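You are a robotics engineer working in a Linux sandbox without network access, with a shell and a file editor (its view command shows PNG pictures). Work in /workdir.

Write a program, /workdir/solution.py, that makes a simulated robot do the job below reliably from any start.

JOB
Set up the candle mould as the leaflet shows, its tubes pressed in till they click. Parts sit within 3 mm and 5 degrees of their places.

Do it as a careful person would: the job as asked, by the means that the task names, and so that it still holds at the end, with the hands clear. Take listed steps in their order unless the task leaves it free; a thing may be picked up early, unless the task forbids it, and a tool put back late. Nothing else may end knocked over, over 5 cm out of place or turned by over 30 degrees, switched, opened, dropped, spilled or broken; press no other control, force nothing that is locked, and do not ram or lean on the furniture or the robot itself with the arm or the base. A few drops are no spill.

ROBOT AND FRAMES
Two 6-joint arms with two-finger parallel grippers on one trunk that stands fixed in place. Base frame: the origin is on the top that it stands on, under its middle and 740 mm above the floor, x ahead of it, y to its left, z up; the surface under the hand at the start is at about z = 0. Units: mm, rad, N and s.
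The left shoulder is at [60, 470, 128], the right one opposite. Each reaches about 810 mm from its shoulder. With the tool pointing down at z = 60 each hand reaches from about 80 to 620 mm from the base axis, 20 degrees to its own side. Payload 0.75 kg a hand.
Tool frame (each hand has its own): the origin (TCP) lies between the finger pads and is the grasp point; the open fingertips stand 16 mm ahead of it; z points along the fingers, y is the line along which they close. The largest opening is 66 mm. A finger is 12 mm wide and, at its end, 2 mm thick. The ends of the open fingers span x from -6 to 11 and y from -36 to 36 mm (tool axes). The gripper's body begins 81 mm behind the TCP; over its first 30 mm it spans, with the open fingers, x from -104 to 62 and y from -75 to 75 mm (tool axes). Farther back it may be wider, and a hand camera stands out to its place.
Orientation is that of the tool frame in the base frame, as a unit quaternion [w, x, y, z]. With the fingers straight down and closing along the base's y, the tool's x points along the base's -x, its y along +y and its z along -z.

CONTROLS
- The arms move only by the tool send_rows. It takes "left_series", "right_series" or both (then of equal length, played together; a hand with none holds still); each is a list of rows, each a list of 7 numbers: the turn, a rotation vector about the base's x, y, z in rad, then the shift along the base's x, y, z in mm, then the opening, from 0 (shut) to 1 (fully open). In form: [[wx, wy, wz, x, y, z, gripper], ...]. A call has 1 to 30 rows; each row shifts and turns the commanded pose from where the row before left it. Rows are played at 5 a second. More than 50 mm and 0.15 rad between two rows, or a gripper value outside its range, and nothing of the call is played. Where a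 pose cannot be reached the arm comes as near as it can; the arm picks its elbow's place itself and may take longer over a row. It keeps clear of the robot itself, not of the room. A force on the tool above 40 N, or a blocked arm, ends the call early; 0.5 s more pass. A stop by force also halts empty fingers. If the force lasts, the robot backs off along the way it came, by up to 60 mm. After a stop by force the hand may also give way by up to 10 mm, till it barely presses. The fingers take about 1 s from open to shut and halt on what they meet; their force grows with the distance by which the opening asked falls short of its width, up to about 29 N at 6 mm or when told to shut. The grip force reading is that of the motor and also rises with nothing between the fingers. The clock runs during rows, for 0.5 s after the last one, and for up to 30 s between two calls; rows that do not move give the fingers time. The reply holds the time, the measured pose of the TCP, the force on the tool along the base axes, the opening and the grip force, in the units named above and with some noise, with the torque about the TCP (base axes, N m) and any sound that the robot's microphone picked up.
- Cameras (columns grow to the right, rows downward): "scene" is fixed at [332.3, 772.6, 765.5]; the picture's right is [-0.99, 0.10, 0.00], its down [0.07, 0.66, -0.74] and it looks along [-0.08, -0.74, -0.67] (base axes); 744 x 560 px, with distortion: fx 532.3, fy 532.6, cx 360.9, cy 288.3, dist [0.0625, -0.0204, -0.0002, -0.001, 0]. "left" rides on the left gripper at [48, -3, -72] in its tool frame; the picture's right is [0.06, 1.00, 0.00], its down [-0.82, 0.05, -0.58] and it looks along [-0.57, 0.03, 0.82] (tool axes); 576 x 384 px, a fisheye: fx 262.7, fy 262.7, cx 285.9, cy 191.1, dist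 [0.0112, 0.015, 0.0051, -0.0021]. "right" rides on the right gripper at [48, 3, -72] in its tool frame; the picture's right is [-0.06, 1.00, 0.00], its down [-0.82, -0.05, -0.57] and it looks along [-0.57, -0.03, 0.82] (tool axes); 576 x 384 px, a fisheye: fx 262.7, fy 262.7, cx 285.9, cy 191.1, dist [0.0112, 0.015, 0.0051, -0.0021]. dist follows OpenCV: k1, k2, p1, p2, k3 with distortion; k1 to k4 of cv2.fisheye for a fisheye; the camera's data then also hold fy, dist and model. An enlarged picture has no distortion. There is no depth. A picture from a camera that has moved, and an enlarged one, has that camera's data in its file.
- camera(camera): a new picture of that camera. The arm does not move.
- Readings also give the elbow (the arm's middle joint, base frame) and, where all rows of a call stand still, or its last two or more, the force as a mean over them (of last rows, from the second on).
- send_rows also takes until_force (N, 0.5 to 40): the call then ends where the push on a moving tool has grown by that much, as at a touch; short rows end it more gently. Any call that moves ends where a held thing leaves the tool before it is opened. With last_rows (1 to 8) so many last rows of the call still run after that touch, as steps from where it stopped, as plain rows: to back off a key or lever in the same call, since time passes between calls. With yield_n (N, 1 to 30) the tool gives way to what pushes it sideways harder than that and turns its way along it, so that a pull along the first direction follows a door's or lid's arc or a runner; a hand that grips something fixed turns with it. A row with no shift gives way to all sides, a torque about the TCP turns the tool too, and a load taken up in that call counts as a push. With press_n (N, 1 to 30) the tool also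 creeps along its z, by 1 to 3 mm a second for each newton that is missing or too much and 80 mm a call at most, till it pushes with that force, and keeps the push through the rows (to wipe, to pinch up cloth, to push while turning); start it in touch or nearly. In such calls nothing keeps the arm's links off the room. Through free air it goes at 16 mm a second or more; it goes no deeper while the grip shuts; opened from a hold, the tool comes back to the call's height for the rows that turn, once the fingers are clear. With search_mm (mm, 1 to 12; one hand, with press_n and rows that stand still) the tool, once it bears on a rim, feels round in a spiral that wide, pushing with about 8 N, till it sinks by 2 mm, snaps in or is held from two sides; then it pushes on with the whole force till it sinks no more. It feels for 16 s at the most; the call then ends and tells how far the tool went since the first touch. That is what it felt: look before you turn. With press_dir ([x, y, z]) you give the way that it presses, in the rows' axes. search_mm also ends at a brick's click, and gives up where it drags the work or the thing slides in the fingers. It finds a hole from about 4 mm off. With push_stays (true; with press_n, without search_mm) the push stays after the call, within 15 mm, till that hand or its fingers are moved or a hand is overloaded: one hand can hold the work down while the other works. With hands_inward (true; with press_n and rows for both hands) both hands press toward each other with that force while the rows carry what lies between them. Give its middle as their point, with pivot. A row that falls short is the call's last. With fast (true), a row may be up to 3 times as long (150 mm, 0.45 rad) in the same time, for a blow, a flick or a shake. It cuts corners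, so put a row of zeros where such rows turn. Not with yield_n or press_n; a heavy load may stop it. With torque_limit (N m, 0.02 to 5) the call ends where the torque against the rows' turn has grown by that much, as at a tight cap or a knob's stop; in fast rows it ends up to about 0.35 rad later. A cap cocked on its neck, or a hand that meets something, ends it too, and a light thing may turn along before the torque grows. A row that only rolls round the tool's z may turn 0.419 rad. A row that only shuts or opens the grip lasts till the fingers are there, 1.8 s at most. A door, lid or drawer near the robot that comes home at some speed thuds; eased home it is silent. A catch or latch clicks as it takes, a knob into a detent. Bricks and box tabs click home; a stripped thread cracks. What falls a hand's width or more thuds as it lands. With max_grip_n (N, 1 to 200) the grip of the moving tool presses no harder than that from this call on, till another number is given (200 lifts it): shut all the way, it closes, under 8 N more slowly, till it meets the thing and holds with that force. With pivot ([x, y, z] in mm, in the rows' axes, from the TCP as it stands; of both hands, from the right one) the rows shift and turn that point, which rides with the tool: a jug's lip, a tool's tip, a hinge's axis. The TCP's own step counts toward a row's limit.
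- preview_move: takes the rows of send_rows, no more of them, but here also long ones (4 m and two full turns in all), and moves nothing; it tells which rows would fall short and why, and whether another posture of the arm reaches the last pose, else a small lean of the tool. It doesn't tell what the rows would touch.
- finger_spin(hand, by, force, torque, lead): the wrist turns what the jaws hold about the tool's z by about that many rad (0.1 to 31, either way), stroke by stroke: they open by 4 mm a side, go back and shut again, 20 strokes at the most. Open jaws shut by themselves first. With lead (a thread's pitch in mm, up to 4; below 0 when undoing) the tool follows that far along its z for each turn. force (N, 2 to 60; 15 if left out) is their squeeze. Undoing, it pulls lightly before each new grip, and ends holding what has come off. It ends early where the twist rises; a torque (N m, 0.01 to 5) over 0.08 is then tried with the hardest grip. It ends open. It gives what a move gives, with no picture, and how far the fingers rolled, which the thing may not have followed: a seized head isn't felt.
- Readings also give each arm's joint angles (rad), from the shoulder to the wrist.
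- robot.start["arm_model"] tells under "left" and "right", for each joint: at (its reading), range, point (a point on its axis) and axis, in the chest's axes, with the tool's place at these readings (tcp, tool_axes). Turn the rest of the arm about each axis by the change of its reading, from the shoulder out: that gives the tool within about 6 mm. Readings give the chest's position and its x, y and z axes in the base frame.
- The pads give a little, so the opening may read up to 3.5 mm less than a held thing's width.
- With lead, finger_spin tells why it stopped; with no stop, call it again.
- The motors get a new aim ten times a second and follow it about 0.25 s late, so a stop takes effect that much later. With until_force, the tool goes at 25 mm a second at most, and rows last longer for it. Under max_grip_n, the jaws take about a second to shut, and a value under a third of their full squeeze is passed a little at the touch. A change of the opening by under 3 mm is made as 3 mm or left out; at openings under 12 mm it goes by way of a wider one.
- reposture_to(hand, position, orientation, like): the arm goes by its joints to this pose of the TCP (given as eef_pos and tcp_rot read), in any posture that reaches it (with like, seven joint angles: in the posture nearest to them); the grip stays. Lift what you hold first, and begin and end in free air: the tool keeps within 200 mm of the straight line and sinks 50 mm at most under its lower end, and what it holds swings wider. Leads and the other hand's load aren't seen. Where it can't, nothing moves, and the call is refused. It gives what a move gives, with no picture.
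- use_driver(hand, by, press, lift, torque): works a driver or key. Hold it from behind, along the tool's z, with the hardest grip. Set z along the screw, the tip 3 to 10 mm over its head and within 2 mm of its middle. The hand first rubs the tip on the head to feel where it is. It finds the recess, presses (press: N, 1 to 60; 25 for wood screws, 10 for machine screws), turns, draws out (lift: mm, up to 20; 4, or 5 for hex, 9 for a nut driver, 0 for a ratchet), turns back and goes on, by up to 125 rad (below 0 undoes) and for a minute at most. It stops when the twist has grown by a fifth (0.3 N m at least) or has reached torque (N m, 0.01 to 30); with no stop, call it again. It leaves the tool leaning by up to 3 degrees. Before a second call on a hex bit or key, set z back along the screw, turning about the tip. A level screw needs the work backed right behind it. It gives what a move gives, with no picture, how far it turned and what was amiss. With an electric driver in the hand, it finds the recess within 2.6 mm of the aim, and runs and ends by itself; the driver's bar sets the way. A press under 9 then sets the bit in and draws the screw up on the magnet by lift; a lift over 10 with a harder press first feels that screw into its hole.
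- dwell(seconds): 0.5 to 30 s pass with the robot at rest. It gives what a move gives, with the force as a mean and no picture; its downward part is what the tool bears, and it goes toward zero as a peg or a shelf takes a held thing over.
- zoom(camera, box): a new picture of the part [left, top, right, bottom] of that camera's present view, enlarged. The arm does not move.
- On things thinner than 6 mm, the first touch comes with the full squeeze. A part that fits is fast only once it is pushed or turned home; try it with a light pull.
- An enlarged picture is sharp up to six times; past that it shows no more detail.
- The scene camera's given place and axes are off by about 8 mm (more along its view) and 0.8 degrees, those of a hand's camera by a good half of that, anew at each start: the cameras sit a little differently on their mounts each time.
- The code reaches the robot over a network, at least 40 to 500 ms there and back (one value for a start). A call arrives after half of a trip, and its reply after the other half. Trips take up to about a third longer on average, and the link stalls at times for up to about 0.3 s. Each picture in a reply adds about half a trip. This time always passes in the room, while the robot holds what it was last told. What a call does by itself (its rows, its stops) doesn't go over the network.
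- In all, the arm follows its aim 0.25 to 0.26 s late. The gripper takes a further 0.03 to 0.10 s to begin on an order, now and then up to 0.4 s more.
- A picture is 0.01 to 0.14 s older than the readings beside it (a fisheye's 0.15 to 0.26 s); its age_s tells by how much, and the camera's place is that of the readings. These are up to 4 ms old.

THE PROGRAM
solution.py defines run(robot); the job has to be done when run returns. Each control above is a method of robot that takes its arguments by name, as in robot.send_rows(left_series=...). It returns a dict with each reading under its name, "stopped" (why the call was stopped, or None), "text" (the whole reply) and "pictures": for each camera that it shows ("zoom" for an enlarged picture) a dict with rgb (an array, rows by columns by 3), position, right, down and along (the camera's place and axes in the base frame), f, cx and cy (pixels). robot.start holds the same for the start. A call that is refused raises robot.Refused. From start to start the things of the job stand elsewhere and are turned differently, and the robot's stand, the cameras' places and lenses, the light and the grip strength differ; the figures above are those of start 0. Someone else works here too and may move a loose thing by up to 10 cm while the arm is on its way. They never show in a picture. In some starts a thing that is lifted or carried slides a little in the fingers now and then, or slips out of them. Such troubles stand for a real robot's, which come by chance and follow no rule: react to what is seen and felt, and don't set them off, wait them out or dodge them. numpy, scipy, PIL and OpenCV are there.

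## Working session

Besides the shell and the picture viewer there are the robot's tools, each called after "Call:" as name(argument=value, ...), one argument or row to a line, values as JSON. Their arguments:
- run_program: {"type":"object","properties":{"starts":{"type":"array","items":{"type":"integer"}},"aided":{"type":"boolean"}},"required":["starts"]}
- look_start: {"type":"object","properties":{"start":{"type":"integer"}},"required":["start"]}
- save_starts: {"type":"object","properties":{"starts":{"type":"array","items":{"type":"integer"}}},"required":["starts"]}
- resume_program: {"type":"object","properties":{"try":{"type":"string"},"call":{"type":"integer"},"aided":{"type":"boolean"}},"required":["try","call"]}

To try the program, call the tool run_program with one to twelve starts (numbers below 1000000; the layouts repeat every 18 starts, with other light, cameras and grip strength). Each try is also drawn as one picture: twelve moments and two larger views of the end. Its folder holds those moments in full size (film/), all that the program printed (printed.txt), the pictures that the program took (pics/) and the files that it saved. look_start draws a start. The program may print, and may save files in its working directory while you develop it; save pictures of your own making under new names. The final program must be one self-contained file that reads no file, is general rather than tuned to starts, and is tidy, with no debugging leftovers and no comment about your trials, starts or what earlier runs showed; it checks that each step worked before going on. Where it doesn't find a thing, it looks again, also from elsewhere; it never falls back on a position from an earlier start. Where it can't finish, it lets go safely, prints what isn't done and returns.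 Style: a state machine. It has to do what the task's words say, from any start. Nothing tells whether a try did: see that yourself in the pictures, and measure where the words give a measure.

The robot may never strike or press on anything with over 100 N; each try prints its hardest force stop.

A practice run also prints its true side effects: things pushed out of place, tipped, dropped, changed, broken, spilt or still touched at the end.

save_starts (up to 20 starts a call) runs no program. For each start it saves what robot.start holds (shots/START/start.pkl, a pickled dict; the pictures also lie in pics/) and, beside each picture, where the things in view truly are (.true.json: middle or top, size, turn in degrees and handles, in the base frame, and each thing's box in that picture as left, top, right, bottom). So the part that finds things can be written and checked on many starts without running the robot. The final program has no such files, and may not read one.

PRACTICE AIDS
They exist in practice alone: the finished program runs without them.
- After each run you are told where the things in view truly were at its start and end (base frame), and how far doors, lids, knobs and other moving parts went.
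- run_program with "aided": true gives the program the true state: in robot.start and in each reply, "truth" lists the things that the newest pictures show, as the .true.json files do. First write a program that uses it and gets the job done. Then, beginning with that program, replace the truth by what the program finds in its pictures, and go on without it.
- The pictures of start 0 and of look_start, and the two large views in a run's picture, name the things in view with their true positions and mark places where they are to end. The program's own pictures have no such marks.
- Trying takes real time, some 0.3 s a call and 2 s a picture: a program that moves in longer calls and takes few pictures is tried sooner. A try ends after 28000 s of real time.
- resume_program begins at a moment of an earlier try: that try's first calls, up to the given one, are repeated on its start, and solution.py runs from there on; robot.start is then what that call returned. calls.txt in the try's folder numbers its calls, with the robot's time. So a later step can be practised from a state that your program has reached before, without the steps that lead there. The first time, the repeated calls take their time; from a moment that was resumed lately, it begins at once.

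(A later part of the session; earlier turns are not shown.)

```bash
cd /workdir; wc -l src/*; cat src/m_job.py
```

```text
    97 src/a_geom.py
   165 src/b_shape.py
   152 src/c_parts.py
   233 src/d_view.py
   275 src/e_arm.py
   158 src/f_room.py
   223 src/g_find.py
    95 src/h_calib.py
   238 src/i_plan.py
   194 src/j_scout.py
   223 src/k_hands.py
   250 src/m_job.py
  2303 total


# ------------------------------------------------------------------ the job

ORDER = (("tube", SLOTS), ("pan", (0.0,)), ("bar", (0.0,)), ("pin", SLOTS))


class Job:
    """A state machine: each state is a method that does one step and gives the next state."""
    PATIENCE = 12   # troubles that it bears without getting any further
    PRESSES = 24    # times that it presses on a tube at the most

    def __init__(self, robot):
        self.rig = Rig(robot)
        self.room = Room(self.rig)
        self.scout, self.planner = Scout(self.rig, self.room), Planner(self.room)
        self.hands = Hands(self.rig, self.room, self.scout)
        self.plan = self.last_seen = None
        self.troubles = self.furthest = self.misfits = self.presses = 0
        self.tried_grasps, self.unproven, self.doubt = [], [], False

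    def run(self, state):
        while state:
            try:
                state = state()
            except (Failed, Stopped) as trouble:
                print(f"{state.__name__}: {trouble}")
                self.troubles += 1
                self.doubt |= isinstance(trouble, (Misplaced, Stopped))
                beyond = self.troubles - self.PATIENCE
                state = self.recover if beyond < 0 else self.give_up if beyond < 5 else self.report

    def seated(self, *kinds):
        return [thing for thing in self.room.things if thing.slot is not None and thing.kind in kinds]

    def due(self):
        """The kind of part whose turn it is, and its empty places."""
        for kind, slots in ORDER:
            empty = [slot for slot in slots if all(thing.slot != slot for thing in self.seated(kind))]
            if empty:
                return kind, empty
        return None, []

    def unpressed(self):
        return max(len(self.seated("tube")) - self.rig.clicked, 0)

    def press_is_due(self):
        """Tubes are pressed home before the pan goes on; those that come loose later, at the very end."""
        return self.unpressed() and self.presses < self.PRESSES and not (self.due()[0] and self.seated("pan"))

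    def lose(self, thing):
        self.last_seen = thing.middle * (1, 1, 0)
        if thing in self.room.things:
            self.room.things.remove(thing)

    def survey(self):
        if not self.scout.first_survey():
            raise Failed("the base cannot be found")
        return self.choose

    def choose(self):
        self.plan, (kind, slots) = None, self.due()
        if self.doubt:
            return self.check
        if len(self.seated(*PART_BALLS)) > self.furthest:
            self.furthest, self.troubles = len(self.seated(*PART_BALLS)), 0
        if self.press_is_due():
            return self.press_down
        if kind is None:
            return self.finish
        loose = [thing for thing in self.room.all(kind) if thing.slot is None]
        if len(loose) < len(slots):
            return self.search
        for thing in loose:
            if not thing.sure and not (kind == "pin" and thing.upright) and not self.scout.examine(thing):
                self.lose(thing)
                self.room.mirages.append(thing)
                raise Failed(f"the {kind} is not where it was")
        plans = [plan for thing in loose for plan in self.planner.plans(thing, slots)]
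        if not plans:
            loose[0].sure = False
            raise Failed(f"no hand can take the {kind}")
        self.planner.look_ahead(plans, loose, slots)
        self.plan = min(plans, key=lambda plan: plan.cost + 12 * sum(
            np.abs(twist_between(tool, plan.thing.T @ plan.grasp) / (0.2, 0.2, 0.2, 9, 9, 9)).max() < 1
            for tool in self.tried_grasps))
        return self.take

    def search(self):
        kind = self.due()[0]
        for view in self.scout.search_views(self.last_seen):
            self.scout.refresh(view)
            if self.scout.missing()[kind] <= 0:
                return self.choose
        self.room.mirages.clear()
        raise Misplaced(f"a {kind} cannot be found")

    def take(self):
        plan, self.misfits = self.plan, 0
        self.tried_grasps.append(plan.thing.T @ plan.grasp)
        self.hands.approach(plan)
        self.hands.grasp(plan)
        self.hands.lift(plan.arm, LIFTS[plan.thing.kind])
        return self.carry

    def carry(self):
        arm, thing = self.plan.arm, self.plan.thing
        if self.misfits > 4:
            return self.put_down
        if not self.scout.find_held(arm):
            self.misfits += 2
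            self.scout.park(arm)
            raise Failed(f"the {thing.kind} cannot be made out in the hand")
        held = replace(self.plan, grasp=inv(arm.in_hand))
        plans = self.planner.finished([held], self.due()[1])
        if not plans:
            return self.put_down if thing.kind == "tube" else self.hand_over
        self.plan = min(plans, key=lambda plan: plan.cost + 10 * (plan.slot != held.slot))
        self.misfits += 1
        self.scout.take_turn(arm)
        self.hands.go_above(arm, shifted(self.plan.goal @ held.grasp, Z * ENTRIES[thing.kind]), (35, 22))
        return self.set_in

    def hand_over(self):
        giver, self.misfits = self.plan.arm, self.misfits + 1
        found = self.planner.handing_over(giver, self.due()[1])
        if not found:
            return self.put_down
        try:
            self.hands.pass_on(giver, *found)
        finally:
            self.plan = self.plan if giver.holding else found[1]
        return self.carry

    def set_in(self):
        plan = self.plan
        plan.goal = self.hands.line_up(plan)
        if not self.hands.lower(plan.arm, plan.goal):
            raise Failed(f"the {plan.thing.kind} does not go in")
        return self.press if plan.thing.kind == "tube" else self.release

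    def press(self):
        self.presses += 1
        if self.hands.press_held(self.plan.arm, self.plan.goal, min(self.rig.clicked, len(self.seated("tube")))):
            self.plan.thing.pressed = self.presses
        return self.release

    def release(self):
        plan, self.plan = self.plan, None
        plan.thing.slot = plan.slot
        self.hands.let_go(plan.arm, plan.goal)
        self.doubt |= not self.hands.inspect(plan.arm, plan.thing)[0]
        self.doubt |= self.due()[0] is None and not self.unpressed()
        return self.choose

    def press_down(self):
        """The sounds don't tell which tube is loose, so the tubes are pressed from above in turn."""
        tube = min(self.seated("tube"), key=lambda tube: tube.pressed)
        tube.pressed = self.presses = self.presses + 1
        plan = self.planner.pressing(tube)
        if not np.isfinite(plan.cost):
            raise Misplaced("no hand can press on the tube")
        self.hands.bear_down(plan)
        self.doubt = self.due()[0] is None and not self.unpressed()
        return self.choose

    def check(self):
        """Look over the mould: its parts may have left their places, and a lost one may have fallen in."""
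        kind, slots = self.due()
        lost = [Thing(kind, self.planner.seat(kind, slot), slot) for slot in slots if self.scout.missing()[kind] > 0]
        self.unproven, elsewhere = self.seated("pan", "bar", "pin") or self.seated("tube"), {}
        for arm in self.scout.face(apply(self.room.one("base").T, Z * SEATS["bar"]), 200, 0.7, self.room.things):
            view = self.rig.view(arm) if lost else None
            fallen = [thing for thing in lost if agreement([view], thing, self.room.scenery()) > 0.45][:1]
            self.room.things += fallen
            self.unproven, lost = self.unproven + fallen, []
            verdicts = {thing: self.hands.inspect(arm, thing) for thing in self.unproven}
            elsewhere.update({thing: T for thing, (_, T) in verdicts.items() if T is not None})
            self.unproven = [thing for thing, (sits, _) in verdicts.items() if not sits]
            if not self.unproven:
                break
        self.doubt = False
        for kind, _ in reversed(ORDER):     # a part is taken anew only if nothing rests on it
            for thing in [thing for thing in self.unproven if thing.kind == kind]:
                self.unproven.remove(thing)
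                thing.T, thing.slot, thing.pressed = elsewhere.get(thing, thing.T), None, 0
                self.troubles += 1
                print(f"check: the {kind} does not sit in its place")
                if thing not in elsewhere:
                    self.lose(thing)
            if self.seated(kind):
                break
        return self.choose if self.troubles < self.PATIENCE else self.give_up

    def put_down(self):
        arm = self.plan.arm
        goal = self.planner.resting_place(arm, self.due()[1])
        if goal is None:
            self.scout.park(arm)
            raise Failed(f"the {arm.holding.kind} cannot be laid down")
        self.hands.go_above(arm, goal @ inv(arm.in_hand), (60, 40))
        self.hands.lay_down(arm, goal)
        self.troubles += 1
        return self.choose if self.troubles < self.PATIENCE else self.give_up

    def recover(self):
        """Get the hand clear after a trouble, and go on with what it still holds."""
        if not self.plan:
            for arm in self.rig.arms:
                if self.room.clearance(arm, arm.q) < 8:
                    self.rig.line(arm, backed(arm.tool, HOVER + 20), 6, free=False)
            return self.choose if self.room.things else self.survey
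        arm, thing = self.plan.arm, self.plan.thing
        if arm.holding and arm.gap > SHUT:
            self.hands.lift(arm, 0)
            return self.carry
        if arm.holding:
            thing.T, arm.holding, self.doubt = arm.carried, None, True
            self.rig.call("dwell", seconds=2)
        self.rig.set_gap(arm, self.plan.gap)
        if np.linalg.norm(arm.tool[:3, 3] - thing.middle) < 110:
            self.rig.line(arm, backed(arm.tool, 30), 10)
        self.lose(thing)
        return self.choose

    def give_up(self):
        """Lay down what a hand still holds: in a free place or, failing that, right below."""
        arm = self.plan and self.plan.arm
        if arm and arm.holding and self.troubles < self.PATIENCE + 2:
            return self.put_down if self.recover() == self.carry else self.finish
        if arm and arm.holding:
            self.hands.lay_down(arm, self.planner.place_below(arm))
        return self.finish

    def finish(self):
        for arm in sorted(self.rig.arms, key=lambda arm: abs(arm.tool[1, 3])):
            self.scout.park(arm)
        return self.choose if self.troubles < self.PATIENCE and self.press_is_due() else self.report

    def report(self):
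        undone = [f"{len(slots) - len(self.seated(kind))} {kind}(s) not set in"
                  for kind, slots in ORDER if len(self.seated(kind)) < len(slots)]
        undone += [f"{self.unpressed()} tube(s) not heard to click"] * bool(self.unpressed())
        undone += [f"the {thing.kind} not seen to sit right" for thing in self.unproven]
        print("Not done: " + ", ".join(undone) if undone else "The candle mould is set up.")


def run(robot):
    job = Job(robot)
    job.run(job.survey)
```

```bash
cd /workdir; cat src/e_arm.py src/f_room.py
```

```text
# ------------------------------------------------------------------ the arms

UPPER_ARM, FOREARM, HAND = np.array([59.55, 0, 300.0]), 300.0, 199.7
# The wrist always bends the same way and the elbow stays bent, so no path meets a singular posture.
JOINT_LOW = np.array([-2.4, -1.4, 0.5, -2.95, 0.3, -2.95])
JOINT_HIGH = np.array([2.4, 1.15, 2.9, 2.95, 2.05, 2.95])
FULL_GAP, SHUT = 66.0, 1.0      # the opening reads less than SHUT with nothing between the fingers
DROOP = np.array([2.5, 2.2, 2.5, 4, 6, 60]) * 1e-3            # rad that a joint gives for each N m
STICTION = np.array([4.5, 2, 6.8, 6, 3.5, 6.5]) * 1e-3      # rad that it trails its aim unloaded
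STICTION_LOAD = np.array([0, 1.5, 0.87, 0, 0, 0]) * 1e-3    # and for each N m on it


class Arm:
    """Kinematics of one arm. Joint angles q are true ones: the motors' readings plus offsets."""

    def __init__(self, name, start):
        self.name, self.side = name, 1 if name == "left" else -1
        self.shoulder = np.add(start["chest position"], start["arm_model"][name]["point"][1])
        self.offset = np.zeros(6)
        self.lens = start["pictures"][name]
        self.read(start)
        self.given_mount = inv(self.reading) @ camera_pose(self.lens)
        self.mount = self.given_mount
        self.grip = min(self.gap / FULL_GAP, 1.0)
        self.holding = self.in_hand = None
        self.lag_error = np.zeros((6, 2))
        self.lag_doubt = np.tile(np.diag([3e-3, 1.5e-3]) ** 2, (6, 1, 1))
        self.guess_aim(self.motors + self.lag(self.q, 0))

    def read(self, reply):
        w, x, y, z = reply[f"{self.name}_tcp_rot"]
        self.reading = pose(reply[f"{self.name}_eef_pos"], Rotation.from_quat([x, y, z, w]).as_matrix())
        self.motors = np.array(reply[f"{self.name}_joint angles"])[[0, 1, 3, 4, 5, 6]]
        self.motors[[0, 3, 5]] *= -self.side
        self.motors = self.motors_at(self.reading)
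        self.gap = reply[f"{self.name}_opening"]

    def motors_at(self, reading):
        """The motors' angles, more finely than they are reported, where the pose tells them."""
        fine = self.solve(reading, limited=False)
        return fine if np.abs(fine - self.motors).max() < 0.03 else self.motors

    @property
    def q(self):
        return self.motors + self.offset

    @property
    def tool(self):
        return self.chain(self.q)[0]

    @property
    def carried(self):
        """The pose of the part that it holds, or held last."""
        return self.tool @ self.in_hand

    @property
    def load(self):
        return self.holding and (self.holding.kind, self.in_hand)

    def chain(self, q):
        """The tool's pose, the elbow, the wrist and the joints' axes."""
        q = np.moveaxis(np.asarray(q, float), -1, 0)
        waist = spin(2, q[0])
        fore = waist @ spin(1, q[1] + q[2])
        elbow = self.shoulder + waist @ spin(1, q[1]) @ UPPER_ARM
        wrist = elbow + FOREARM * fore[..., 2]
        rolled = fore @ spin(2, q[3])
        turn = rolled @ spin(1, q[4]) @ spin(2, q[5])
        axes = (waist[..., 2], waist[..., 1], waist[..., 1], fore[..., 2], rolled[..., 1], turn[..., 2])
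        return pose(wrist + HAND * turn[..., 2], turn), elbow, wrist, np.stack(axes, -2)

    def solve(self, T, limited=True):
        """Joint angles for tool poses; NaN where there are none."""
        x, y, z = np.moveaxis(T[..., :3, 3] - HAND * T[..., :3, 2] - self.shoulder, -1, 0)
        upper, crook = np.linalg.norm(UPPER_ARM), np.arctan2(UPPER_ARM[0], UPPER_ARM[2])
        cos = (x * x + y * y + z * z - upper ** 2 - FOREARM ** 2) / (2 * upper * FOREARM)
        bend = np.arccos(np.where(np.abs(cos) < 1, cos, np.nan))
        lean = np.arctan2(np.hypot(x, y), z) - np.arctan2(FOREARM * np.sin(bend), upper + FOREARM * cos)
        waist = np.arctan2(y, x)
        M = np.swapaxes(spin(2, waist) @ spin(1, lean + bend), -1, -2) @ T[..., :3, :3]
        q = np.stack([waist, lean - crook, bend + crook, np.arctan2(M[..., 1, 2], M[..., 0, 2]),
                      np.arccos(np.clip(M[..., 2, 2], -1, 1)), np.arctan2(M[..., 2, 1], -M[..., 2, 0])], -1)
        if limited:
            q = np.where(((q >= JOINT_LOW) & (q <= JOINT_HIGH)).all(-1, keepdims=True), q, np.nan)
        return q

    def moves(self, path):
        """The tool's turn and shift from each posture to the next."""
        poses = self.chain(path)[0]
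        return np.array([twist_between(a, b) for a, b in zip(poses, poses[1:])])

    def steps(self, a, b):
        """The postures after a, up to b, at most a row apart."""
        for count in itertools.count(2):
            path = np.linspace(a, b, count)
            if (np.linalg.norm(self.moves(path).reshape(-1, 2, 3), axis=2) < (0.14, 47)).all():
                return path[1:]

    def torques(self, q, force, point, last=5):
        """N m about each joint, from a force (N) at a point of the link after joint `last`."""
        _, elbow, wrist, axes = self.chain(q)
        pivots = np.array([self.shoulder, self.shoulder, elbow, wrist, wrist, wrist])
        return (np.cross(point - pivots, force) * axes).sum(1) / 1000 * (np.arange(6) <= last)

    def lag(self, q, way):
        """How far the aim must lie from q for each joint to stop there when it comes that way."""
        tool, elbow, wrist, _ = self.chain(q)
        weights = ((7.8, 0.3 * self.shoulder + 0.7 * elbow, 1), (7.4, 0.45 * elbow + 0.55 * wrist, 2),
                   (8.8, apply(tool, (-10, 0, -115)), 5))
        load = sum(self.torques(q, -Z * weight, point, last) for weight, point, last in weights)
        middle = self.lag_error[:, 0] - DROOP * load
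        return middle + way * (STICTION + STICTION_LOAD * np.abs(load) + self.lag_error[:, 1])

    def learn_lag(self, aim, way, travel):
        """Improve the lag from where a free move ended (a small Kalman filter for each joint)."""
        miss = aim - self.motors - self.lag(self.q, way)
        if self.unsure:
            self.aim, self.unsure = self.aim - miss * np.abs(way), self.unsure - 1
            return
        for j in np.flatnonzero(way):
            doubt = self.lag_doubt[j] + np.diag([0.6e-3 + 3e-3 * min(travel, 1), 0.3e-3]) ** 2
            seen = np.array([1, way[j]])
            gain = doubt @ seen / (seen @ doubt @ seen + 0.8e-3 ** 2)
            self.lag_error[j] += gain * np.clip(miss[j], -0.02, 0.02)
            self.lag_doubt[j] = doubt - np.outer(gain, seen @ doubt)
        self.lag_error[:, 1] = np.clip(self.lag_error[:, 1], -0.7 * STICTION, 0.008)

    def guess_aim(self, aim):
        """The robot has set its own aim; the next two free moves tell where exactly."""
        self.aim, self.unsure = aim.copy(), 2

    def balls(self, q, gap=None):
        """Centres and radii of balls that fill the gripper, then the wrist, forearm and upper arm."""
        tool, elbow, wrist, _ = self.chain(q)
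        hand = hand_balls(self.gap if gap is None else gap)
        links = [apply(tool, [(-8, 0, -150)])[..., 0, :], wrist]
        links += [wrist + (elbow - wrist) * t for t in np.linspace(0.15, 1, 7)]
        links += [elbow + (self.shoulder - elbow) * t for t in np.linspace(0.17, 0.85, 5)]
        centres = np.concatenate([apply(tool, hand[:, :3]), np.stack(links, -2)], -2)
        return centres, np.r_[hand[:, 3], 42, 45, np.full(12, 38)]


def ball_gaps(centres, radii, other_centres, other_radii):
    apart = np.linalg.norm(centres[..., :, None, :] - other_centres[..., None, :, :], axis=-1)
    return (apart - radii[:, None] - other_radii).min((-1, -2))


class Stopped(Exception):
    """A move ended early."""


class Rig:
    """The robot's two arms and cameras."""
    STILL = 6e-4    # rad: a joint that is this near its goal is left alone

    def __init__(self, robot):
        self.robot = robot
        self.arms = [Arm(name, robot.start) for name in ("left", "right")]
        self.clicked = 0    # how many tubes are home: each snaps as it goes home and pops if it comes loose

    def other(self, arm):
        return self.arms[arm is self.arms[0]]

    def call(self, control, **arguments):
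        try:
            reply = getattr(self.robot, control)(**arguments)
        except self.robot.Refused as refusal:
            raise Stopped(f"the robot refuses: {refusal}") from refusal
        for line in reply["text"].splitlines():
            if line.startswith("heard"):
                self.clicked = np.clip(self.clicked + line.count("snap") - line.count("pop"), 0, len(SLOTS))
        return reply

    def play(self, arm, aims, grip=None):
        """Lead the motors' aim through these joint angles, one row for each where it can."""
        if np.isnan(aims).any():
            raise Stopped("the arm cannot reach that pose")
        arm.grip = arm.grip if grip is None else grip
        steps = [step for last, aim in zip([arm.aim, *aims], aims) for step in arm.steps(last, aim)]
        for chunk in np.array_split(steps, -(-len(steps) // 30)):
            rows = [[*map(float, move), float(arm.grip)] for move in arm.moves([arm.aim, *chunk])]
            reply = self.call("send_rows", **{f"{arm.name}_series": rows})
            arm.aim = chunk[-1]
            for each in self.arms:
                each.read(reply)
            if reply["stopped"]:
                arm.guess_aim(arm.motors)
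                raise Stopped(reply["stopped"])
            if "out of reach" in reply["text"]:
                arm.guess_aim(arm.motors + arm.lag(arm.q, 0))
                raise Stopped("the arm falls short of a pose")

    def follow(self, arm, path, free=True):
        """Move through joint angles, a row apart, aiming ahead by each joint's stiction."""
        start = last = arm.q
        way, aims = np.zeros(6), []
        for q in path:
            moving = np.abs(q - last) > self.STILL
            way, last = np.where(moving, np.sign(q - last), way), np.where(moving, q, last)
            aims.append(q - arm.offset + arm.lag(q, way))
        self.play(arm, [*aims, aims[-1], aims[-1], path[-1] - arm.offset + arm.lag(path[-1], 0)])
        if free:
            arm.learn_lag(aims[-1], way, np.abs(path[-1] - start).max())

    def travel(self, arm, corners, speed):
        """Move along straight pieces in joint space, starting and ending gently."""
        dense = np.vstack([np.linspace(a, b, 40, endpoint=False)
                           for a, b in zip([arm.q, *corners], corners)] + [corners[-1]])
        places = arm.chain(dense)[0][:, :3, 3]
        cost = np.maximum(np.linalg.norm(np.diff(places, axis=0), axis=1) / speed,
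                          np.abs(np.diff(dense, axis=0)).max(1) / (speed * 3e-3))
        clock = np.r_[0, np.cumsum(cost + 1e-9)]
        steps = np.arange(int(clock[-1]) + 3)
        pace = np.minimum(1, 0.4 * np.minimum(steps + 1, steps[::-1] + 0.7))
        times = np.cumsum(pace) / pace.sum() * clock[-1]
        self.follow(arm, np.array([np.interp(times, clock, joint) for joint in dense.T]).T)

    def line(self, arm, goal, speed=12.0, free=True):
        """Move the tool straight to a pose."""
        start = arm.tool
        move = twist_between(start, goal)
        count = int(max(np.linalg.norm(move[3:]) / speed, np.linalg.norm(move[:3]) / 0.06)) + 1
        path = arm.solve(np.array([twisted(start, move * (k + 1) / count) for k in range(count)]), False)
        if not np.abs(np.diff(np.vstack([arm.q, path]), axis=0)).max() < 0.6:
            raise Stopped("the arm cannot follow that line")
        self.follow(arm, path, free)

    def settle(self, arm, goal, point, within, loose, tries=4):
        """Correct the pose till a point of the tool is where the goal puts it, less strictly along `loose`."""
        for _ in range(tries):
            off = apply(arm.tool, point) - apply(goal, point)
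            off -= 0.65 * loose * (off @ loose)
            if np.linalg.norm(off) < within and np.linalg.norm(twist_between(arm.tool, goal)[:3]) < 0.6 * DEG:
                return
            self.line(arm, goal)

    def push(self, arm, goal, force, point, rows=6):
        """Aim so far beyond a pose that the soft joints press with about this force at the point."""
        q = arm.solve(goal, False)
        torque = arm.torques(q, force, point)
        aim = q - arm.offset + arm.lag(q, np.tanh(torque / 0.3)) + DROOP * torque
        self.play(arm, [*np.linspace(arm.aim, aim, rows + 1)[1:], aim, aim])

    def relax(self, arm):
        """Stop pressing: aim at where the arm is."""
        self.play(arm, np.linspace(arm.aim, arm.motors + arm.lag(arm.q, 0), 4)[1:])

    def set_gap(self, arm, gap):
        if abs(gap / FULL_GAP - arm.grip) > 0.01:
            self.play(arm, [arm.aim] * 3, grip=gap / FULL_GAP)

    def view(self, arm, around=None):
        """The hand camera's whole picture, or an enlarged one that holds the points given."""
        if around is None:
            picture = self.call("camera", camera=arm.name)["pictures"][arm.name]
        else:
            uv = lens_project(arm.lens, apply(inv(arm.tool @ arm.mount), around))
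            size = np.array(arm.lens["rgb"].shape[1::-1])
            low, high = np.clip(uv.min(0) - 6, 0, size - 40), np.clip(uv.max(0) + 6, 40, size)
            box = [*np.minimum(low, high - 40), *np.maximum(high, low + 40)]
            picture = self.call("zoom", camera=arm.name, box=[int(v) for v in box])["pictures"]["zoom"]
        view = View(picture)
        view.arm, view.gap, view.motors = arm, arm.gap, arm.motors_at(view.T @ inv(arm.given_mount))
        view.other_arm = self.other(arm).balls(self.other(arm).q)
        return place_view(view)


def place_view(view, correction=np.eye(4)):
    """Give a hand camera's view its pose, by the arm's present calibration."""
    view.tool = correction @ view.arm.chain(view.motors + view.arm.offset)[0]
    view.T = view.tool @ view.arm.mount
    view.fingers = (finger_shape(view.gap), view.tool)
    return view


# ------------------------------------------------------------------ keeping clear

TALLEST, SAFE_HEIGHT = 265.0, 160.0     # of anything on the table, and of the loose parts
REARMOST = -250.0       # no part of an arm goes farther back than the robot itself stands
TABLE_TRUST = 8.0       # the fingers may come this much nearer to the table than to anything on it


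def shortened(way, clear):
    """The corners of a way, after its start, that cannot be skipped."""
    here = 0
    while here < len(way) - 1:
        here = next(k for k in range(len(way) - 1, here, -1) if k == here + 1 or clear(way[here], way[k]))
        yield way[here]


class Room:
    """What stands on the table, and ways for an arm between it."""

    def __init__(self, rig):
        self.rig, self.things, self.table = rig, [], None
        self.mirages = []   # what seemed to be a thing from afar and was none
        self.fixed = [(MAST, np.eye(4))] + [(ARM_FOOT, pose(a.shoulder * (1, 1, 0))) for a in rig.arms]
        self.random = np.random.default_rng(0)

    def all(self, kind):
        return [thing for thing in self.things if thing.kind == kind]

    def one(self, kind):
        return next(iter(self.all(kind)), None)

    def scenery(self, *without):
        return [(thing.shape, thing.T) for thing in self.things if thing not in without]

    def overlaps(self, thing):
        """Would the thing stand inside another? Only pins stand in their block."""
        centre, radius = thing.shape.bounds()
        points = apply(thing.T, np.vstack([centre, centre + 0.8 * (thing.shape.points[::5] - centre)]))
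        others = [t for t in self.things if {t.kind, thing.kind} != {"pin", "pin block"}]
        return any(shape.distance(apply(inv(T), points)).min() < -1.5 or np.linalg.norm(
            apply(T, shape.bounds()[0]) - points[0]) < 15 for shape, T in self.fixed + [(t.shape, t.T) for t in others])

    def is_mirage(self, thing):
        return any(other.kind == thing.kind and np.linalg.norm(other.middle - thing.middle) < 20
                   for other in self.mirages)

    def is_free(self, thing, T, margin=-3.0):
        """Is there room for a part at that pose, between the loose things or, with a margin, all things?"""
        balls = PART_BALLS[thing.kind]
        others = [(t.shape, t.T) for t in self.things if t is not thing and (
            margin > 0 or t.slot is None and t.kind in PART_BALLS)]
        return all(shape.room_for(apply(inv(place) @ T, balls[:, :3]), balls[:, 3]) > margin
                   for shape, place in self.fixed + others)

    def clearance(self, arm, q, gap=None, load=None, handled=None, gone=None, floor=0.0, other_arm=True):
        """The least room (mm) around the arm in each posture.

        load: a part's kind and pose in the hand. handled: a thing that the fingers may touch.
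        gone: a thing that will have been taken away by then.
        """
        q = np.asarray(q)
        out = np.full(q.shape[:-1], -np.inf)
        valid = ~np.isnan(q).any(-1)
        if not valid.any():
            return out
        centres, radii = arm.balls(q[valid], gap)
        links, link_radii = centres[:, -12:], radii[-12:]
        centres, radii = centres[:, :-5], radii[:-5]
        if load:
            balls = PART_BALLS[load[0]]
            carried = apply(arm.chain(q[valid])[0] @ load[1], balls[:, :3])
            centres, radii = np.concatenate([carried, centres], 1), np.r_[balls[:, 3], radii]
        bulky = radii > 12.5
        above = centres[..., 2] - radii - np.broadcast_to(floor, valid.shape)[valid][:, None]
        above += np.where(bulky, 0, np.clip(4 * above, 0, TABLE_TRUST))
        room = np.minimum(above.min(1), (links[..., 0] - link_radii).min(1) - REARMOST)
        for shape, T in self.fixed + self.scenery(arm.holding, handled, gone):
            room = np.minimum(room, shape.room_for(apply(inv(T), centres), radii))
        if handled:
            room = np.minimum(room, handled.shape.room_for(apply(inv(handled.T), centres[:, bulky]), radii[bulky]))
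        bulky[-9:] = False
        room = np.minimum(room, 22 + ball_gaps(centres[:, bulky], radii[bulky], links[:, :7], link_radii[:7]))
        room = np.minimum(room, ball_gaps(centres[:, :-7], radii[:-7], links[:, 7:], link_radii[7:]))
        if other_arm:
            other = self.rig.other(arm)
            room = np.minimum(room, ball_gaps(centres, radii, *other.balls(other.q)) - 20)
        out[valid] = room
        return out

    def route(self, arm, goal, margin, floor, thorough):
        """Corners of a clear way in joint space, or None. Near its ends it may be as tight as they are."""
        load, ends = arm.load, np.array([arm.q, goal])
        end_places = arm.chain(ends)[0][:, :3, 3]
        end_room = self.clearance(arm, ends, load=load)
        end_height = self.clearance(arm, ends, load=load, floor=floor)

        def clear(a, b):
            q = np.linspace(a, b, int(np.abs(b - a).max() / 0.035) + 3)
            apart = arm.chain(q)[0][:, None, :3, 3] - end_places
            need = np.minimum(margin, (end_room - 2 + 0.2 * np.linalg.norm(apart, axis=-1)).min(1))
            height = np.minimum(0, (end_height - 3 + 0.6 * np.linalg.norm(apart[..., :2], axis=-1)).min(1))
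            return (self.clearance(arm, q, load=load, floor=floor + height - need) >= need).all()

        def raised(q):
            tool = arm.chain(q)[0]
            inward = unit((arm.shoulder - tool[:3, 3]) * (1, 1, 0))
            lifts = [Z * up + inward * back for up in (40, 90, 150, 220) for back in (0, 40, 90)]
            found = arm.solve(shifted(tool, np.array(lifts)))
            return [q] + [p for p in found[~np.isnan(found).any(1)] if clear(q, p)]

        if clear(*ends):
            return [goal]
        starts, goals = raised(ends[0]), raised(goal)
        ways = [[a, b] for a in starts for b in goals]
        for _ in range(80):
            a, b = (side[self.random.integers(len(side))] for side in (starts, goals))
            via = (a + b) / 2 + self.random.normal((0, -0.4, 0, 0, 0, 0), (0.3, 0.3, 0.3, 0.6, 0.4, 0.6))
            ways.append([a, np.clip(via, JOINT_LOW, JOINT_HIGH), b])
        weights = np.array([3, 3, 2, 1, 1, 0.5])
        ways.sort(key=lambda way: np.linalg.norm(np.diff([ends[0], *way, goal], axis=0) * weights, axis=1).sum())
        for way in ways:
            if all(clear(a, b) for a, b in zip(way, way[1:])):
                return [*way, goal]
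        return self.grope(arm, ends, clear) if thorough else None

    def grope(self, arm, ends, clear):
        """Grow ways out of both ends by small random moves of the tool, till two of them can be joined."""
        trees = [[end] for end in ends[:, None].tolist()]
        for attempt in range(1500):
            own, other = trees[attempt % 2], trees[1 - attempt % 2]
            way = own[int(len(own) * self.random.random() ** 0.5)]
            move = self.random.normal((0, 0, 0, 0, 0, 20), (0.25, 0.25, 0.25, 40, 40, 30))
            q = arm.solve(twisted(arm.chain(way[-1])[0], move))
            if not np.isnan(q).any() and clear(np.array(way[-1]), q):
                own.append([*way, q])
                rest = min(other, key=lambda rest: np.abs(rest[-1] - q).sum())
                if clear(q, np.array(rest[-1])):
                    way = np.array(own[-1] + rest[::-1])
                    return list(shortened(way[::-1] if attempt % 2 else way, clear))
        return None

    def go(self, arm, goal, floor=None):
        """Travel above the height of loose things where that can be done: they may have been moved."""
        if np.isnan(goal).any():
            raise Stopped("the arm cannot reach that pose")
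        floor = floor or (SAFE_HEIGHT if self.things else TALLEST)
        for margin, lower, thorough in ((25, 0, False), (12, 0, False), (15, 60, False), (8, 110, False), (8, 140, True)):
            corners = self.route(arm, goal, margin, floor - lower, thorough)
            if corners:
                return self.rig.travel(arm, corners, 36 if margin > 10 else 12)
        raise Stopped("there is no clear way")

    def viewpoints(self, arm, eye, target, floor=0.0):
        """Postures that put the hand's camera at the eye, looking at the target."""
        camera = pose(eye, turn_onto(-Z, np.subtract(target, eye)) @ spin(0, np.pi))
        q = arm.solve(camera @ pose(turn=spin(2, np.arange(0, 360, 10) * DEG)) @ inv(arm.mount))
        return q[self.clearance(arm, q, floor=floor, other_arm=False) > 10]
```

```bash
cd /workdir; cat src/k_hands.py src/j_scout.py
```

```text
# ------------------------------------------------------------------ handling

# On its way in a part stops at these heights above its seat, coming at these speeds. The bar and the pins
# slide the last bit by themselves: a hand that held them there would tip the tubes till they came loose.
DESCENTS = {"tube": ((0, 2),), "pan": ((1, 2),), "bar": ((9, 3),), "pin": ((116, 2.5), (85, 5), (55, 6), (25, 6))}
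HELD_UP = {"tube": 13.0, "pan": 3.0, "bar": 4.0, "pin": 7.0}    # one that stays this much higher has caught


class Failed(Exception):
    """A step did not work."""


class Misplaced(Failed):
    """A part that has been set in may have left its place."""


def strays(kind, A, B, eye=None):
    """How far a part's ends lie apart between two poses; of a part in its place, those that an eye sees."""
    ends = np.outer((0, 1) if eye is None else (1,), Z * TUBE_LENGTH if kind == "tube" else Z * PIN_LENGTH)
    ends = ends if kind in ROUND else np.outer((-1, 1), X * 80)
    off = apply(A, ends) - apply(B, ends)
    if eye is not None:     # an eye tells distances far less well than directions
        rays = apply(A, ends) - eye
        off -= 0.6 * rays * ((off * rays).sum(1) / (rays * rays).sum(1))[:, None]
    return np.linalg.norm(off, axis=1).max()


def squared(T, goal, kind):
    """The goal, turned about its axis so that the part looks the same but has least far to turn."""
    if kind in ROUND:
        return pose(goal[:3, 3], turn_onto(T[:3, 2], goal[:3, 2]) @ T[:3, :3])
    return max(goal @ alike(kind), key=lambda G: G[:3, 0] @ T[:3, 0])


class Hands:
    """Takes parts and sets them in, correcting each move by what the hand's camera sees."""

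    def __init__(self, rig, room, scout):
        self.rig, self.room, self.scout = rig, room, scout

    def go_above(self, arm, tool, heights):
        for height, back in itertools.product(heights, (0, 30)):
            q = arm.solve(shifted(backed(tool, back), Z * height))
            if self.room.clearance(arm, q, load=arm.load) > 8:
                return self.room.go(arm, q)
        self.room.go(arm, arm.solve(tool))

    def approach(self, plan):
        """Come over a loose part and see that it is still there."""
        arm, thing = plan.arm, plan.thing
        self.scout.take_turn(arm)
        self.rig.set_gap(arm, FULL_GAP)
        self.go_above(arm, backed(thing.T @ plan.grasp, HOVER), (130, 90, 50))
        self.scout.refresh(self.rig.view(arm))
        if thing not in self.room.things:
            raise Failed(f"the {thing.kind} has been moved")

    def close_in(self, plan, stops):
        """Bring the fingers just short of their place on a part, measuring it at each stop; gives its pose."""
        arm, thing, rig, T = plan.arm, plan.thing, self.rig, plan.thing.T
        rig.set_gap(arm, plan.gap)
        for distance in stops:
            rig.line(arm, backed(T @ plan.grasp, distance), 15)
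            view = rig.view(arm, surround(thing.shape, T, 10))
            T = self.scout.measure(view, thing, T, 1.2 if thing.kind == "pin" else 0.4)
            if T is None or np.linalg.norm(Thing(thing.kind, T).middle - thing.middle) > 12:
                raise Failed(f"the {thing.kind} is not under the hand")
        rig.settle(arm, backed(T @ plan.grasp, 20), TIPS, 0.9, (T @ plan.grasp)[:3, 2])
        return T

    def grasp(self, plan):
        arm, thing, rig = plan.arm, plan.thing, self.rig
        thing.T = self.close_in(plan, (HOVER, 22))
        tool = thing.T @ plan.grasp
        rig.line(arm, tool, 7)
        rig.settle(arm, tool, TIPS, 1.0, tool[:3, 0], 2)
        if plan.width == SHAFT_WIDTH:   # only fingertips that touch the table reach round it
            rig.push(arm, tool, -Z * 7, apply(tool, TIPS))
            rig.relax(arm)
        rig.set_gap(arm, 0)
        if abs(arm.gap - plan.width + 1.5) > 4 or arm.gap < SHUT:
            raise Failed(f"the fingers missed the {thing.kind}")
        arm.holding, arm.in_hand = thing, inv(arm.tool) @ thing.T
        arm.in_hand[1, 3] -= apply(inv(arm.tool), thing.middle)[1]

    def pass_on(self, giver, posture, plan):
        """Hold the part out, and take it with the other hand."""
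        taker, thing = plan.arm, plan.thing
        self.scout.take_turn(giver)
        self.room.go(giver, posture)
        self.scout.find_held(giver)
        thing.T = giver.carried
        self.room.go(taker, taker.solve(backed(thing.T @ plan.grasp, 2 * HOVER)))
        try:
            self.grasp(plan)
            giver.holding = None
        finally:
            idle = taker if giver.holding else giver
            self.rig.set_gap(idle, release_gap(thing.kind))
            self.rig.line(idle, backed(idle.tool, HOVER), 10)

    def lift(self, arm, height):
        """Raise the held part by this much; one that is in the mould, till it is out of it."""
        kind, place = arm.holding.kind, apply(inv(self.room.one("base").T), arm.carried[:3, 3])
        if (np.abs(place[:2]) < (90, 30)).all() and arm.carried[2, 2] > 0.9:
            height = max(height, SEATS[kind] + ENTRIES[kind] + 20 - place[2])
        if height > 1:
            self.rig.line(arm, shifted(arm.tool, Z * height), 8, free=False)

    def support(self, kind, slot):
        """What the part is to rest on, and its seat in that thing's axes."""
        if kind == "tube":
            return self.room.one("base"), pose((slot, 0, SOCKET_FLOOR))
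        if kind == "pan":
            return Thing("stand", self.room.one("base").T), pose(Z * SEATS["pan"])
        if kind == "bar":
            return self.room.one("pan"), pose(Z * SADDLE_FLOOR)
        bar = self.room.one("bar")
        along = slot * np.sign(bar.T[:3, 0] @ self.room.one("base").T[:3, 0])
        return bar, pose((along, 0, BAR_HEIGHT - PIN_SHAFT))

    def view_of(self, arm, shape, T, support):
        return self.rig.view(arm, np.vstack([surround(shape, T, 5), surround(support.shape, support.T, 0)]))

    def line_up(self, plan):
        """Bring the held part just over its place; gives the pose that it has when it is home."""
        arm, thing, rig = plan.arm, plan.thing, self.rig
        support, seat = self.support(thing.kind, plan.slot)
        depth = ENTRIES[thing.kind]
        for turn in range(6):
            view = self.view_of(arm, thing.shape, arm.carried, support)
            if not self.scout.measure_held(arm, view) or strays(thing.kind, inv(plan.grasp), arm.in_hand) > 14:
                raise Failed(f"the {thing.kind} has shifted in the fingers")
            seen = self.scout.measure(view, support, support.T)
            if seen is None:
                raise Misplaced(f"the place for the {thing.kind} cannot be made out")
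            mouth = apply(seen @ seat, Z * depth)
            goal = flat_pose(*mouth[:2], yaw_of(seen[:3, 0]), mouth[2] - depth)
            goal = squared(arm.carried if turn else plan.goal, goal, thing.kind)
            off = twist_between(arm.carried, shifted(goal, Z * depth))
            if off[5] > -9 and np.linalg.norm(off[3:5]) < 0.7 + 0.15 * turn and np.linalg.norm(off[:3]) < DEG:
                break
            tool = shifted(goal @ inv(arm.in_hand), Z * (depth + 5))
            if turn == 0:
                rig.line(arm, shifted(tool, Z * 3), 8)
            rig.line(arm, tool, 8)
            rig.settle(arm, tool, arm.in_hand[:3, 3], 0.6, Z, 3)
        return goal

    def lower(self, arm, goal):
        """Lower the part onto its seat; False if it is held up on the way."""
        kind = arm.holding.kind
        for height, speed in DESCENTS[kind]:
            tool = shifted(goal @ inv(arm.in_hand), Z * height)
            self.rig.line(arm, tool, speed, free=False)
            if arm.tool[2, 3] - tool[2, 3] > HELD_UP[kind]:
                return False
            if height > 5:
                self.rig.settle(arm, tool, apply(inv(tool), apply(goal, Z * ENTRIES[kind])), 0.9, Z, 2)
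        return True

    def press_held(self, arm, goal, before):
        """Press the held tube down, harder and harder, till it clicks or the fingers slide on it."""
        for force in (14, 24, 31, 38):
            self.rig.push(arm, goal @ inv(arm.in_hand), -Z * force, goal[:3, 3])
            clicked, height = self.rig.clicked > before, arm.carried[2, 3] - goal[2, 3]
            if clicked or not -3 < height < 6:
                break
        self.rig.relax(arm)
        if height >= 6 and not clicked:
            raise Failed("the tube sticks in the socket's mouth")
        return clicked

    def bear_down(self, plan):
        """Press on a tube's rim with the fingertips, till it clicks or as hard as any push fit needs."""
        arm, rig, before = plan.arm, self.rig, self.rig.clicked
        self.scout.take_turn(arm)
        self.go_above(arm, backed(plan.thing.T @ plan.grasp, HOVER + 20), (20,))
        tool = self.close_in(plan, (HOVER + 20, 22)) @ plan.grasp
        rig.line(arm, backed(tool, 5), 5)
        rig.settle(arm, backed(tool, 5), TIPS, 0.7, Z, 3)
        rig.set_gap(arm, RIM_GAP)
        for force in (12, 27, 33, 40):
            rig.push(arm, tool, -Z * force, apply(tool, TIPS))
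            borne = abs(arm.tool[2, 3] - tool[2, 3] + 2) < 6
            if rig.clicked > before or not borne:
                break
        rig.relax(arm)
        rig.line(arm, backed(tool, 5), 3, free=False)
        rig.set_gap(arm, plan.gap)
        rig.line(arm, backed(tool, HOVER + 20), 8)
        if not borne:
            raise Misplaced("the fingers do not bear on the tube")

    def lay_down(self, arm, goal):
        tool = goal @ inv(arm.in_hand)
        with suppress(Stopped):     # it has met the table sooner than expected
            self.rig.line(arm, shifted(tool, Z * 12), 5, free=False)
            self.rig.line(arm, tool, 3, free=False)
        self.let_go(arm, goal)

    def let_go(self, arm, goal):
        thing, arm.holding = arm.holding, None
        thing.T, thing.sure = goal, False
        self.rig.set_gap(arm, release_gap(thing.kind))
        self.rig.line(arm, backed(arm.tool, HOVER), 10)

    def inspect(self, arm, thing):
        """Whether the part is seen to sit in its place; else where it is seen, if at all."""
        support, seat = self.support(thing.kind, thing.slot)
        thing.T, thing.sure = squared(thing.T, support.T @ seat, thing.kind), True
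        view = self.view_of(arm, thing.shape, thing.T, support)
        below = self.scout.measure(view, support, support.T)
        if below is None:
            return False, None
        place_view(view, support.T @ inv(below))
        near = self.scout.fit_near(view, thing, thing.T, 0.8, 0.4, 0.8, 0.3)
        far = self.scout.fit_near(view, thing, thing.T, 3.5, 2.5, 10 if thing.kind == "pin" else 4, 2.5)
        if near.good(0.7, 25) and near.merit > far.merit - 0.05:
            return True, None
        return (strays(thing.kind, far.T, thing.T, view.eye) < 3, far.T) if far.good(0.6) else (False, None)


# ------------------------------------------------------------------ looking

WANTED = {"leaflet": 1, "pin block": 1, "pin": 3, "tube block": 1, "pan": 1, "bar": 1, "tube": 3}
# For the left hand, mirrored for the right: the camera's place, its target (None: the base) and
# the bearing of its picture's top. The varied postures are what tells the joints' offsets apart.
SURVEY = (((270, 110, 400), None, -75), ((210, 300, 420), None, -60), ((130, 260, 400), (80, 220, 0), -140),
          ((150, 250, 390), None, 120), ((330, 450, 400), (320, 440, 0), 50),
          ((440, 240, 400), (470, 200, 0), 15), ((400, 170, 400), None, 0))


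def ways_to_lie(thing):
    """The poses that look alike from afar."""
    if thing.kind in ROUND and abs(thing.T[2, 2]) > 0.9:
        up = flat_pose(*thing.middle[:2], 0)
        return [thing.T] if thing.kind == "pin" else [up, up @ pose(Z * TUBE_LENGTH, spin(0, np.pi))]
    centre = apply(thing.T, thing.shape.bounds()[0])
    frame = flat_pose(*centre[:2], yaw_of(thing.T[:3, 2 if thing.kind in ROUND else 0]))
    return [frame @ rest for rest in RESTS[thing.kind]]


def surround(shape, T, margin):
    points = apply(T, shape.points[::3])
    return np.vstack([points + margin * way for way in (X, -X, Y, -Y)])


class Scout:
    """Finds the things and measures their poses with the hands' cameras."""

    def __init__(self, rig, room):
        self.rig, self.room, self.calibration = rig, room, Calibration(rig.arms)

    def park(self, arm):
        home = arm.solve(pose((330, arm.side * 450, 330), spin(1, np.pi - 0.5)))
        if np.abs(arm.q - home).max() > 0.15:
            self.room.go(arm, home)

    def take_turn(self, arm):
        self.park(self.rig.other(arm))

    def tour(self, arm):
        """Pictures of this arm's side of the table, taken from above everything."""
        self.take_turn(arm)
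        self.rig.set_gap(arm, FULL_GAP)
        mirror, calibration = np.array([1, arm.side, 1]), self.calibration
        for eye, target, bearing in SURVEY:
            centre = calibration.base.T[:3, 3] if calibration.base else (230, 0, 0)
            q = self.room.viewpoints(arm, eye * mirror, centre if target is None else target * mirror, TALLEST)
            if len(q):
                tops = -(arm.chain(q)[0] @ arm.mount)[:, :3, 1]
                self.room.go(arm, q[np.argmax(tops @ (rot(Z * bearing * DEG) @ X * mirror))], TALLEST)
                yield self.rig.view(arm)

    def calibrate(self, view):
        arm, calibration = view.arm, self.calibration
        if not calibration.knows_mount(arm):
            tips = np.array(list(itertools.product(both(18), both(48), (16, -22))))
            calibration.see_fingers(self.rig.view(arm, apply(arm.tool, tips)))
        if not calibration.sightings:
            found = Chart([place_view(view)], reach=400).matches("base", 1, 0.6)
            calibration.base = Thing("base", found[0][1]) if found else None
        base = calibration.base
        if base and len(Outline(place_view(view), base.shape, base.T, [view.fingers]).points) > 350:
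            calibration.see_base(self.rig.view(arm, surround(base.shape, base.T, 40)))

    def first_survey(self):
        views = []
        for arm in self.rig.arms:
            for view in self.tour(arm):
                views.append(view)
                self.calibrate(view)
        if min(map(self.calibration.count, self.rig.arms)) < 2:
            return False
        self.room.things = [self.calibration.base]
        chart = Chart([place_view(view) for view in views])
        self.room.table = chart.table_outline()
        find_things(chart, self.room, {**WANTED, "tube": 0})
        del chart
        self.calibration.see_landmarks(views, self.room)
        self.find([place_view(view) for view in views])
        for view in views:
            view.lighten()
        return True

    def missing(self):
        return {kind: count - len(self.room.all(kind)) for kind, count in WANTED.items()}

    def find(self, views, middle=(270, 0), reach=630):
        if max(self.missing().values()) > 0:
            find_things(Chart(views, middle, reach), self.room, self.missing())

    def refresh(self, view):
        """Forget the loose things that are not where they were, and find them anew in the view."""
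        for thing in list(self.room.things):
            if thing.slot is None and thing.kind in MARKS and thing is not view.arm.holding:
                if agreement([view], thing, self.room.fixed + self.room.scenery(thing), "table") > 0.6:
                    self.room.things.remove(thing)
        self.find([view], view.eye, 420)

    def face(self, point, distance=250.0, slant=0.0, without=(), times=3):
        """Bring a camera to look down at a point, from a new place each time; gives its arm."""
        options = []
        for arm in self.rig.arms:
            inward = unit((arm.shoulder - point) * (1, 1, 0))
            for far, back, aside in itertools.product((1, 1.3), (0, 0.3, 0.6), (0, -0.4, 0.4)):
                eye = point + far * distance * unit(Z + back * inward + aside * np.cross(Z, inward))
                hidden = any(shape.blocks(apply(inv(T), [point]), apply(inv(T), eye))[0]
                             for shape, T in self.room.fixed + self.room.scenery(*without))
                cost = 5 * (far + abs(np.hypot(back, aside) - slant)) + 20 * hidden
                cost += np.linalg.norm(point - arm.shoulder) / 60
                options += [(cost + ease(q), arm, q, eye)
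                            for q in self.room.viewpoints(arm, eye, point, SAFE_HEIGHT)[::2]]
        for _ in range(times):
            if options:
                _, arm, q, eye = min(options, key=lambda o: o[0] + np.abs(o[2] - o[1].q).sum())
                self.take_turn(arm)
                self.rig.set_gap(arm, FULL_GAP)
                self.room.go(arm, q)
                yield arm
                options = [option for option in options if np.linalg.norm(option[3] - eye) > 100]

    def search_views(self, near):
        """Pictures of the place where something was lost, then of its surroundings, then of the whole table."""
        for way in (0 * X, X, Y, -X, -Y) if near is not None else ():
            for arm in self.face(near + 150 * way, distance=320, times=1):
                yield self.rig.view(arm)
        for arm in self.rig.arms:
            yield from self.tour(arm)

    def fit(self, view, thing, T, ways, tries=4):
        parts = self.room.all("tube") + self.room.all("base") if thing.kind == "stand" else [thing]
        others = [view.fingers, *self.room.scenery(*parts, view.arm.holding)]
        other = self.rig.other(view.arm)
        if other.holding:
            others.append((finger_shape(other.gap), other.tool))
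        if view.arm.holding not in (None, thing):
            others.append((view.arm.holding.shape, view.tool @ view.arm.in_hand))
        return fit_shape([(view, others)], thing.shape, T, ways, tries)

    def examine(self, thing):
        """Look closely at a loose thing to learn which way round it lies."""
        for arm in self.face(thing.middle, without=[thing], times=2):
            view = self.rig.view(arm, surround(thing.shape, thing.T, 18))
            fits = [self.fit(view, thing, T, table_ways(T, thing.middle, 3.5, 4, 2)) for T in ways_to_lie(thing)]
            best = max(fits, key=lambda fit: fit.evidence)
            if best.good(0.6):
                thing.T, thing.sure = best.T, True
                break
        return thing.sure

    def fit_near(self, view, thing, T, shift, turn, height, lean):
        middle = Thing(thing.kind, T).middle
        ways = [table_ways(T, middle, shift, turn, height), turns(T, middle, X * lean * DEG, Y * lean * DEG)]
        return self.fit(view, thing, T, np.vstack(ways), 7)

    def measure(self, view, thing, T, tilt=0.4):
        """The pose near T of a thing close to the hand, as that hand's camera sees it, or None."""
        for doubt in ((2.5, 1.5, 2.5, tilt), (6, 5, 4, 3 * tilt)):
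            fit = self.fit_near(view, thing, T, *doubt)
            if fit.good(0.6):
                return fit.T
        return None

    def fit_held(self, arm, view, in_hand, play):
        T, (x, y, z) = view.tool @ in_hand, view.tool[:3, :3].T
        ways = np.vstack([slides(x * 2.5 * play, z * 2 * play, y * 0.5),
                          turns(T, apply(view.tool, PADS), y * 2.5 * play * DEG, z * 1.5 * DEG, x * DEG)])
        return fit_shape([(view, [view.fingers])], arm.holding.shape, T, ways)

    def measure_held(self, arm, view):
        """Update the pose of the held part in the hand, if it is near the one expected."""
        fit = self.fit_held(arm, view, arm.in_hand, 1)
        if not fit.good(0.8):
            fit = max(fit, self.fit_held(arm, view, arm.in_hand, 2.5), key=lambda f: f.merit)
        if fit.good(0.68):
            arm.in_hand = inv(view.tool) @ fit.T
        return fit.good(0.68)

    def find_held(self, arm):
        """Look for the held part in all the ways that it may have swung and slid between the fingers."""
        shape = arm.holding.shape
        if self.measure_held(arm, self.rig.view(arm, surround(shape, arm.carried, 12))):
            return True
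        swings = pose(PADS, spin(1, np.arange(-180, 180, 10) * DEG)) @ pose(-PADS) @ arm.in_hand
        slid = {"tube": (0, -18, 25, 50), "pin": (0,)}.get(arm.holding.kind, (-25, 0, 25))
        along = Z if arm.holding.kind in ROUND else X
        guesses = [swing @ pose(along * slide) for swing in swings for slide in slid]
        view = self.rig.view(arm, np.vstack([apply(arm.tool @ T, shape.points[::9]) for T in guesses]))
        guesses.sort(key=lambda T: -rough_match(view, shape, view.tool @ T, [view.fingers]))
        best = max((self.fit_held(arm, view, T, 2.5) for T in guesses[:24]), key=lambda fit: fit.evidence)
        if best.good(0.6):
            arm.in_hand = inv(view.tool) @ best.T
        return self.measure_held(arm, self.rig.view(arm, surround(shape, arm.carried, 12)))
```

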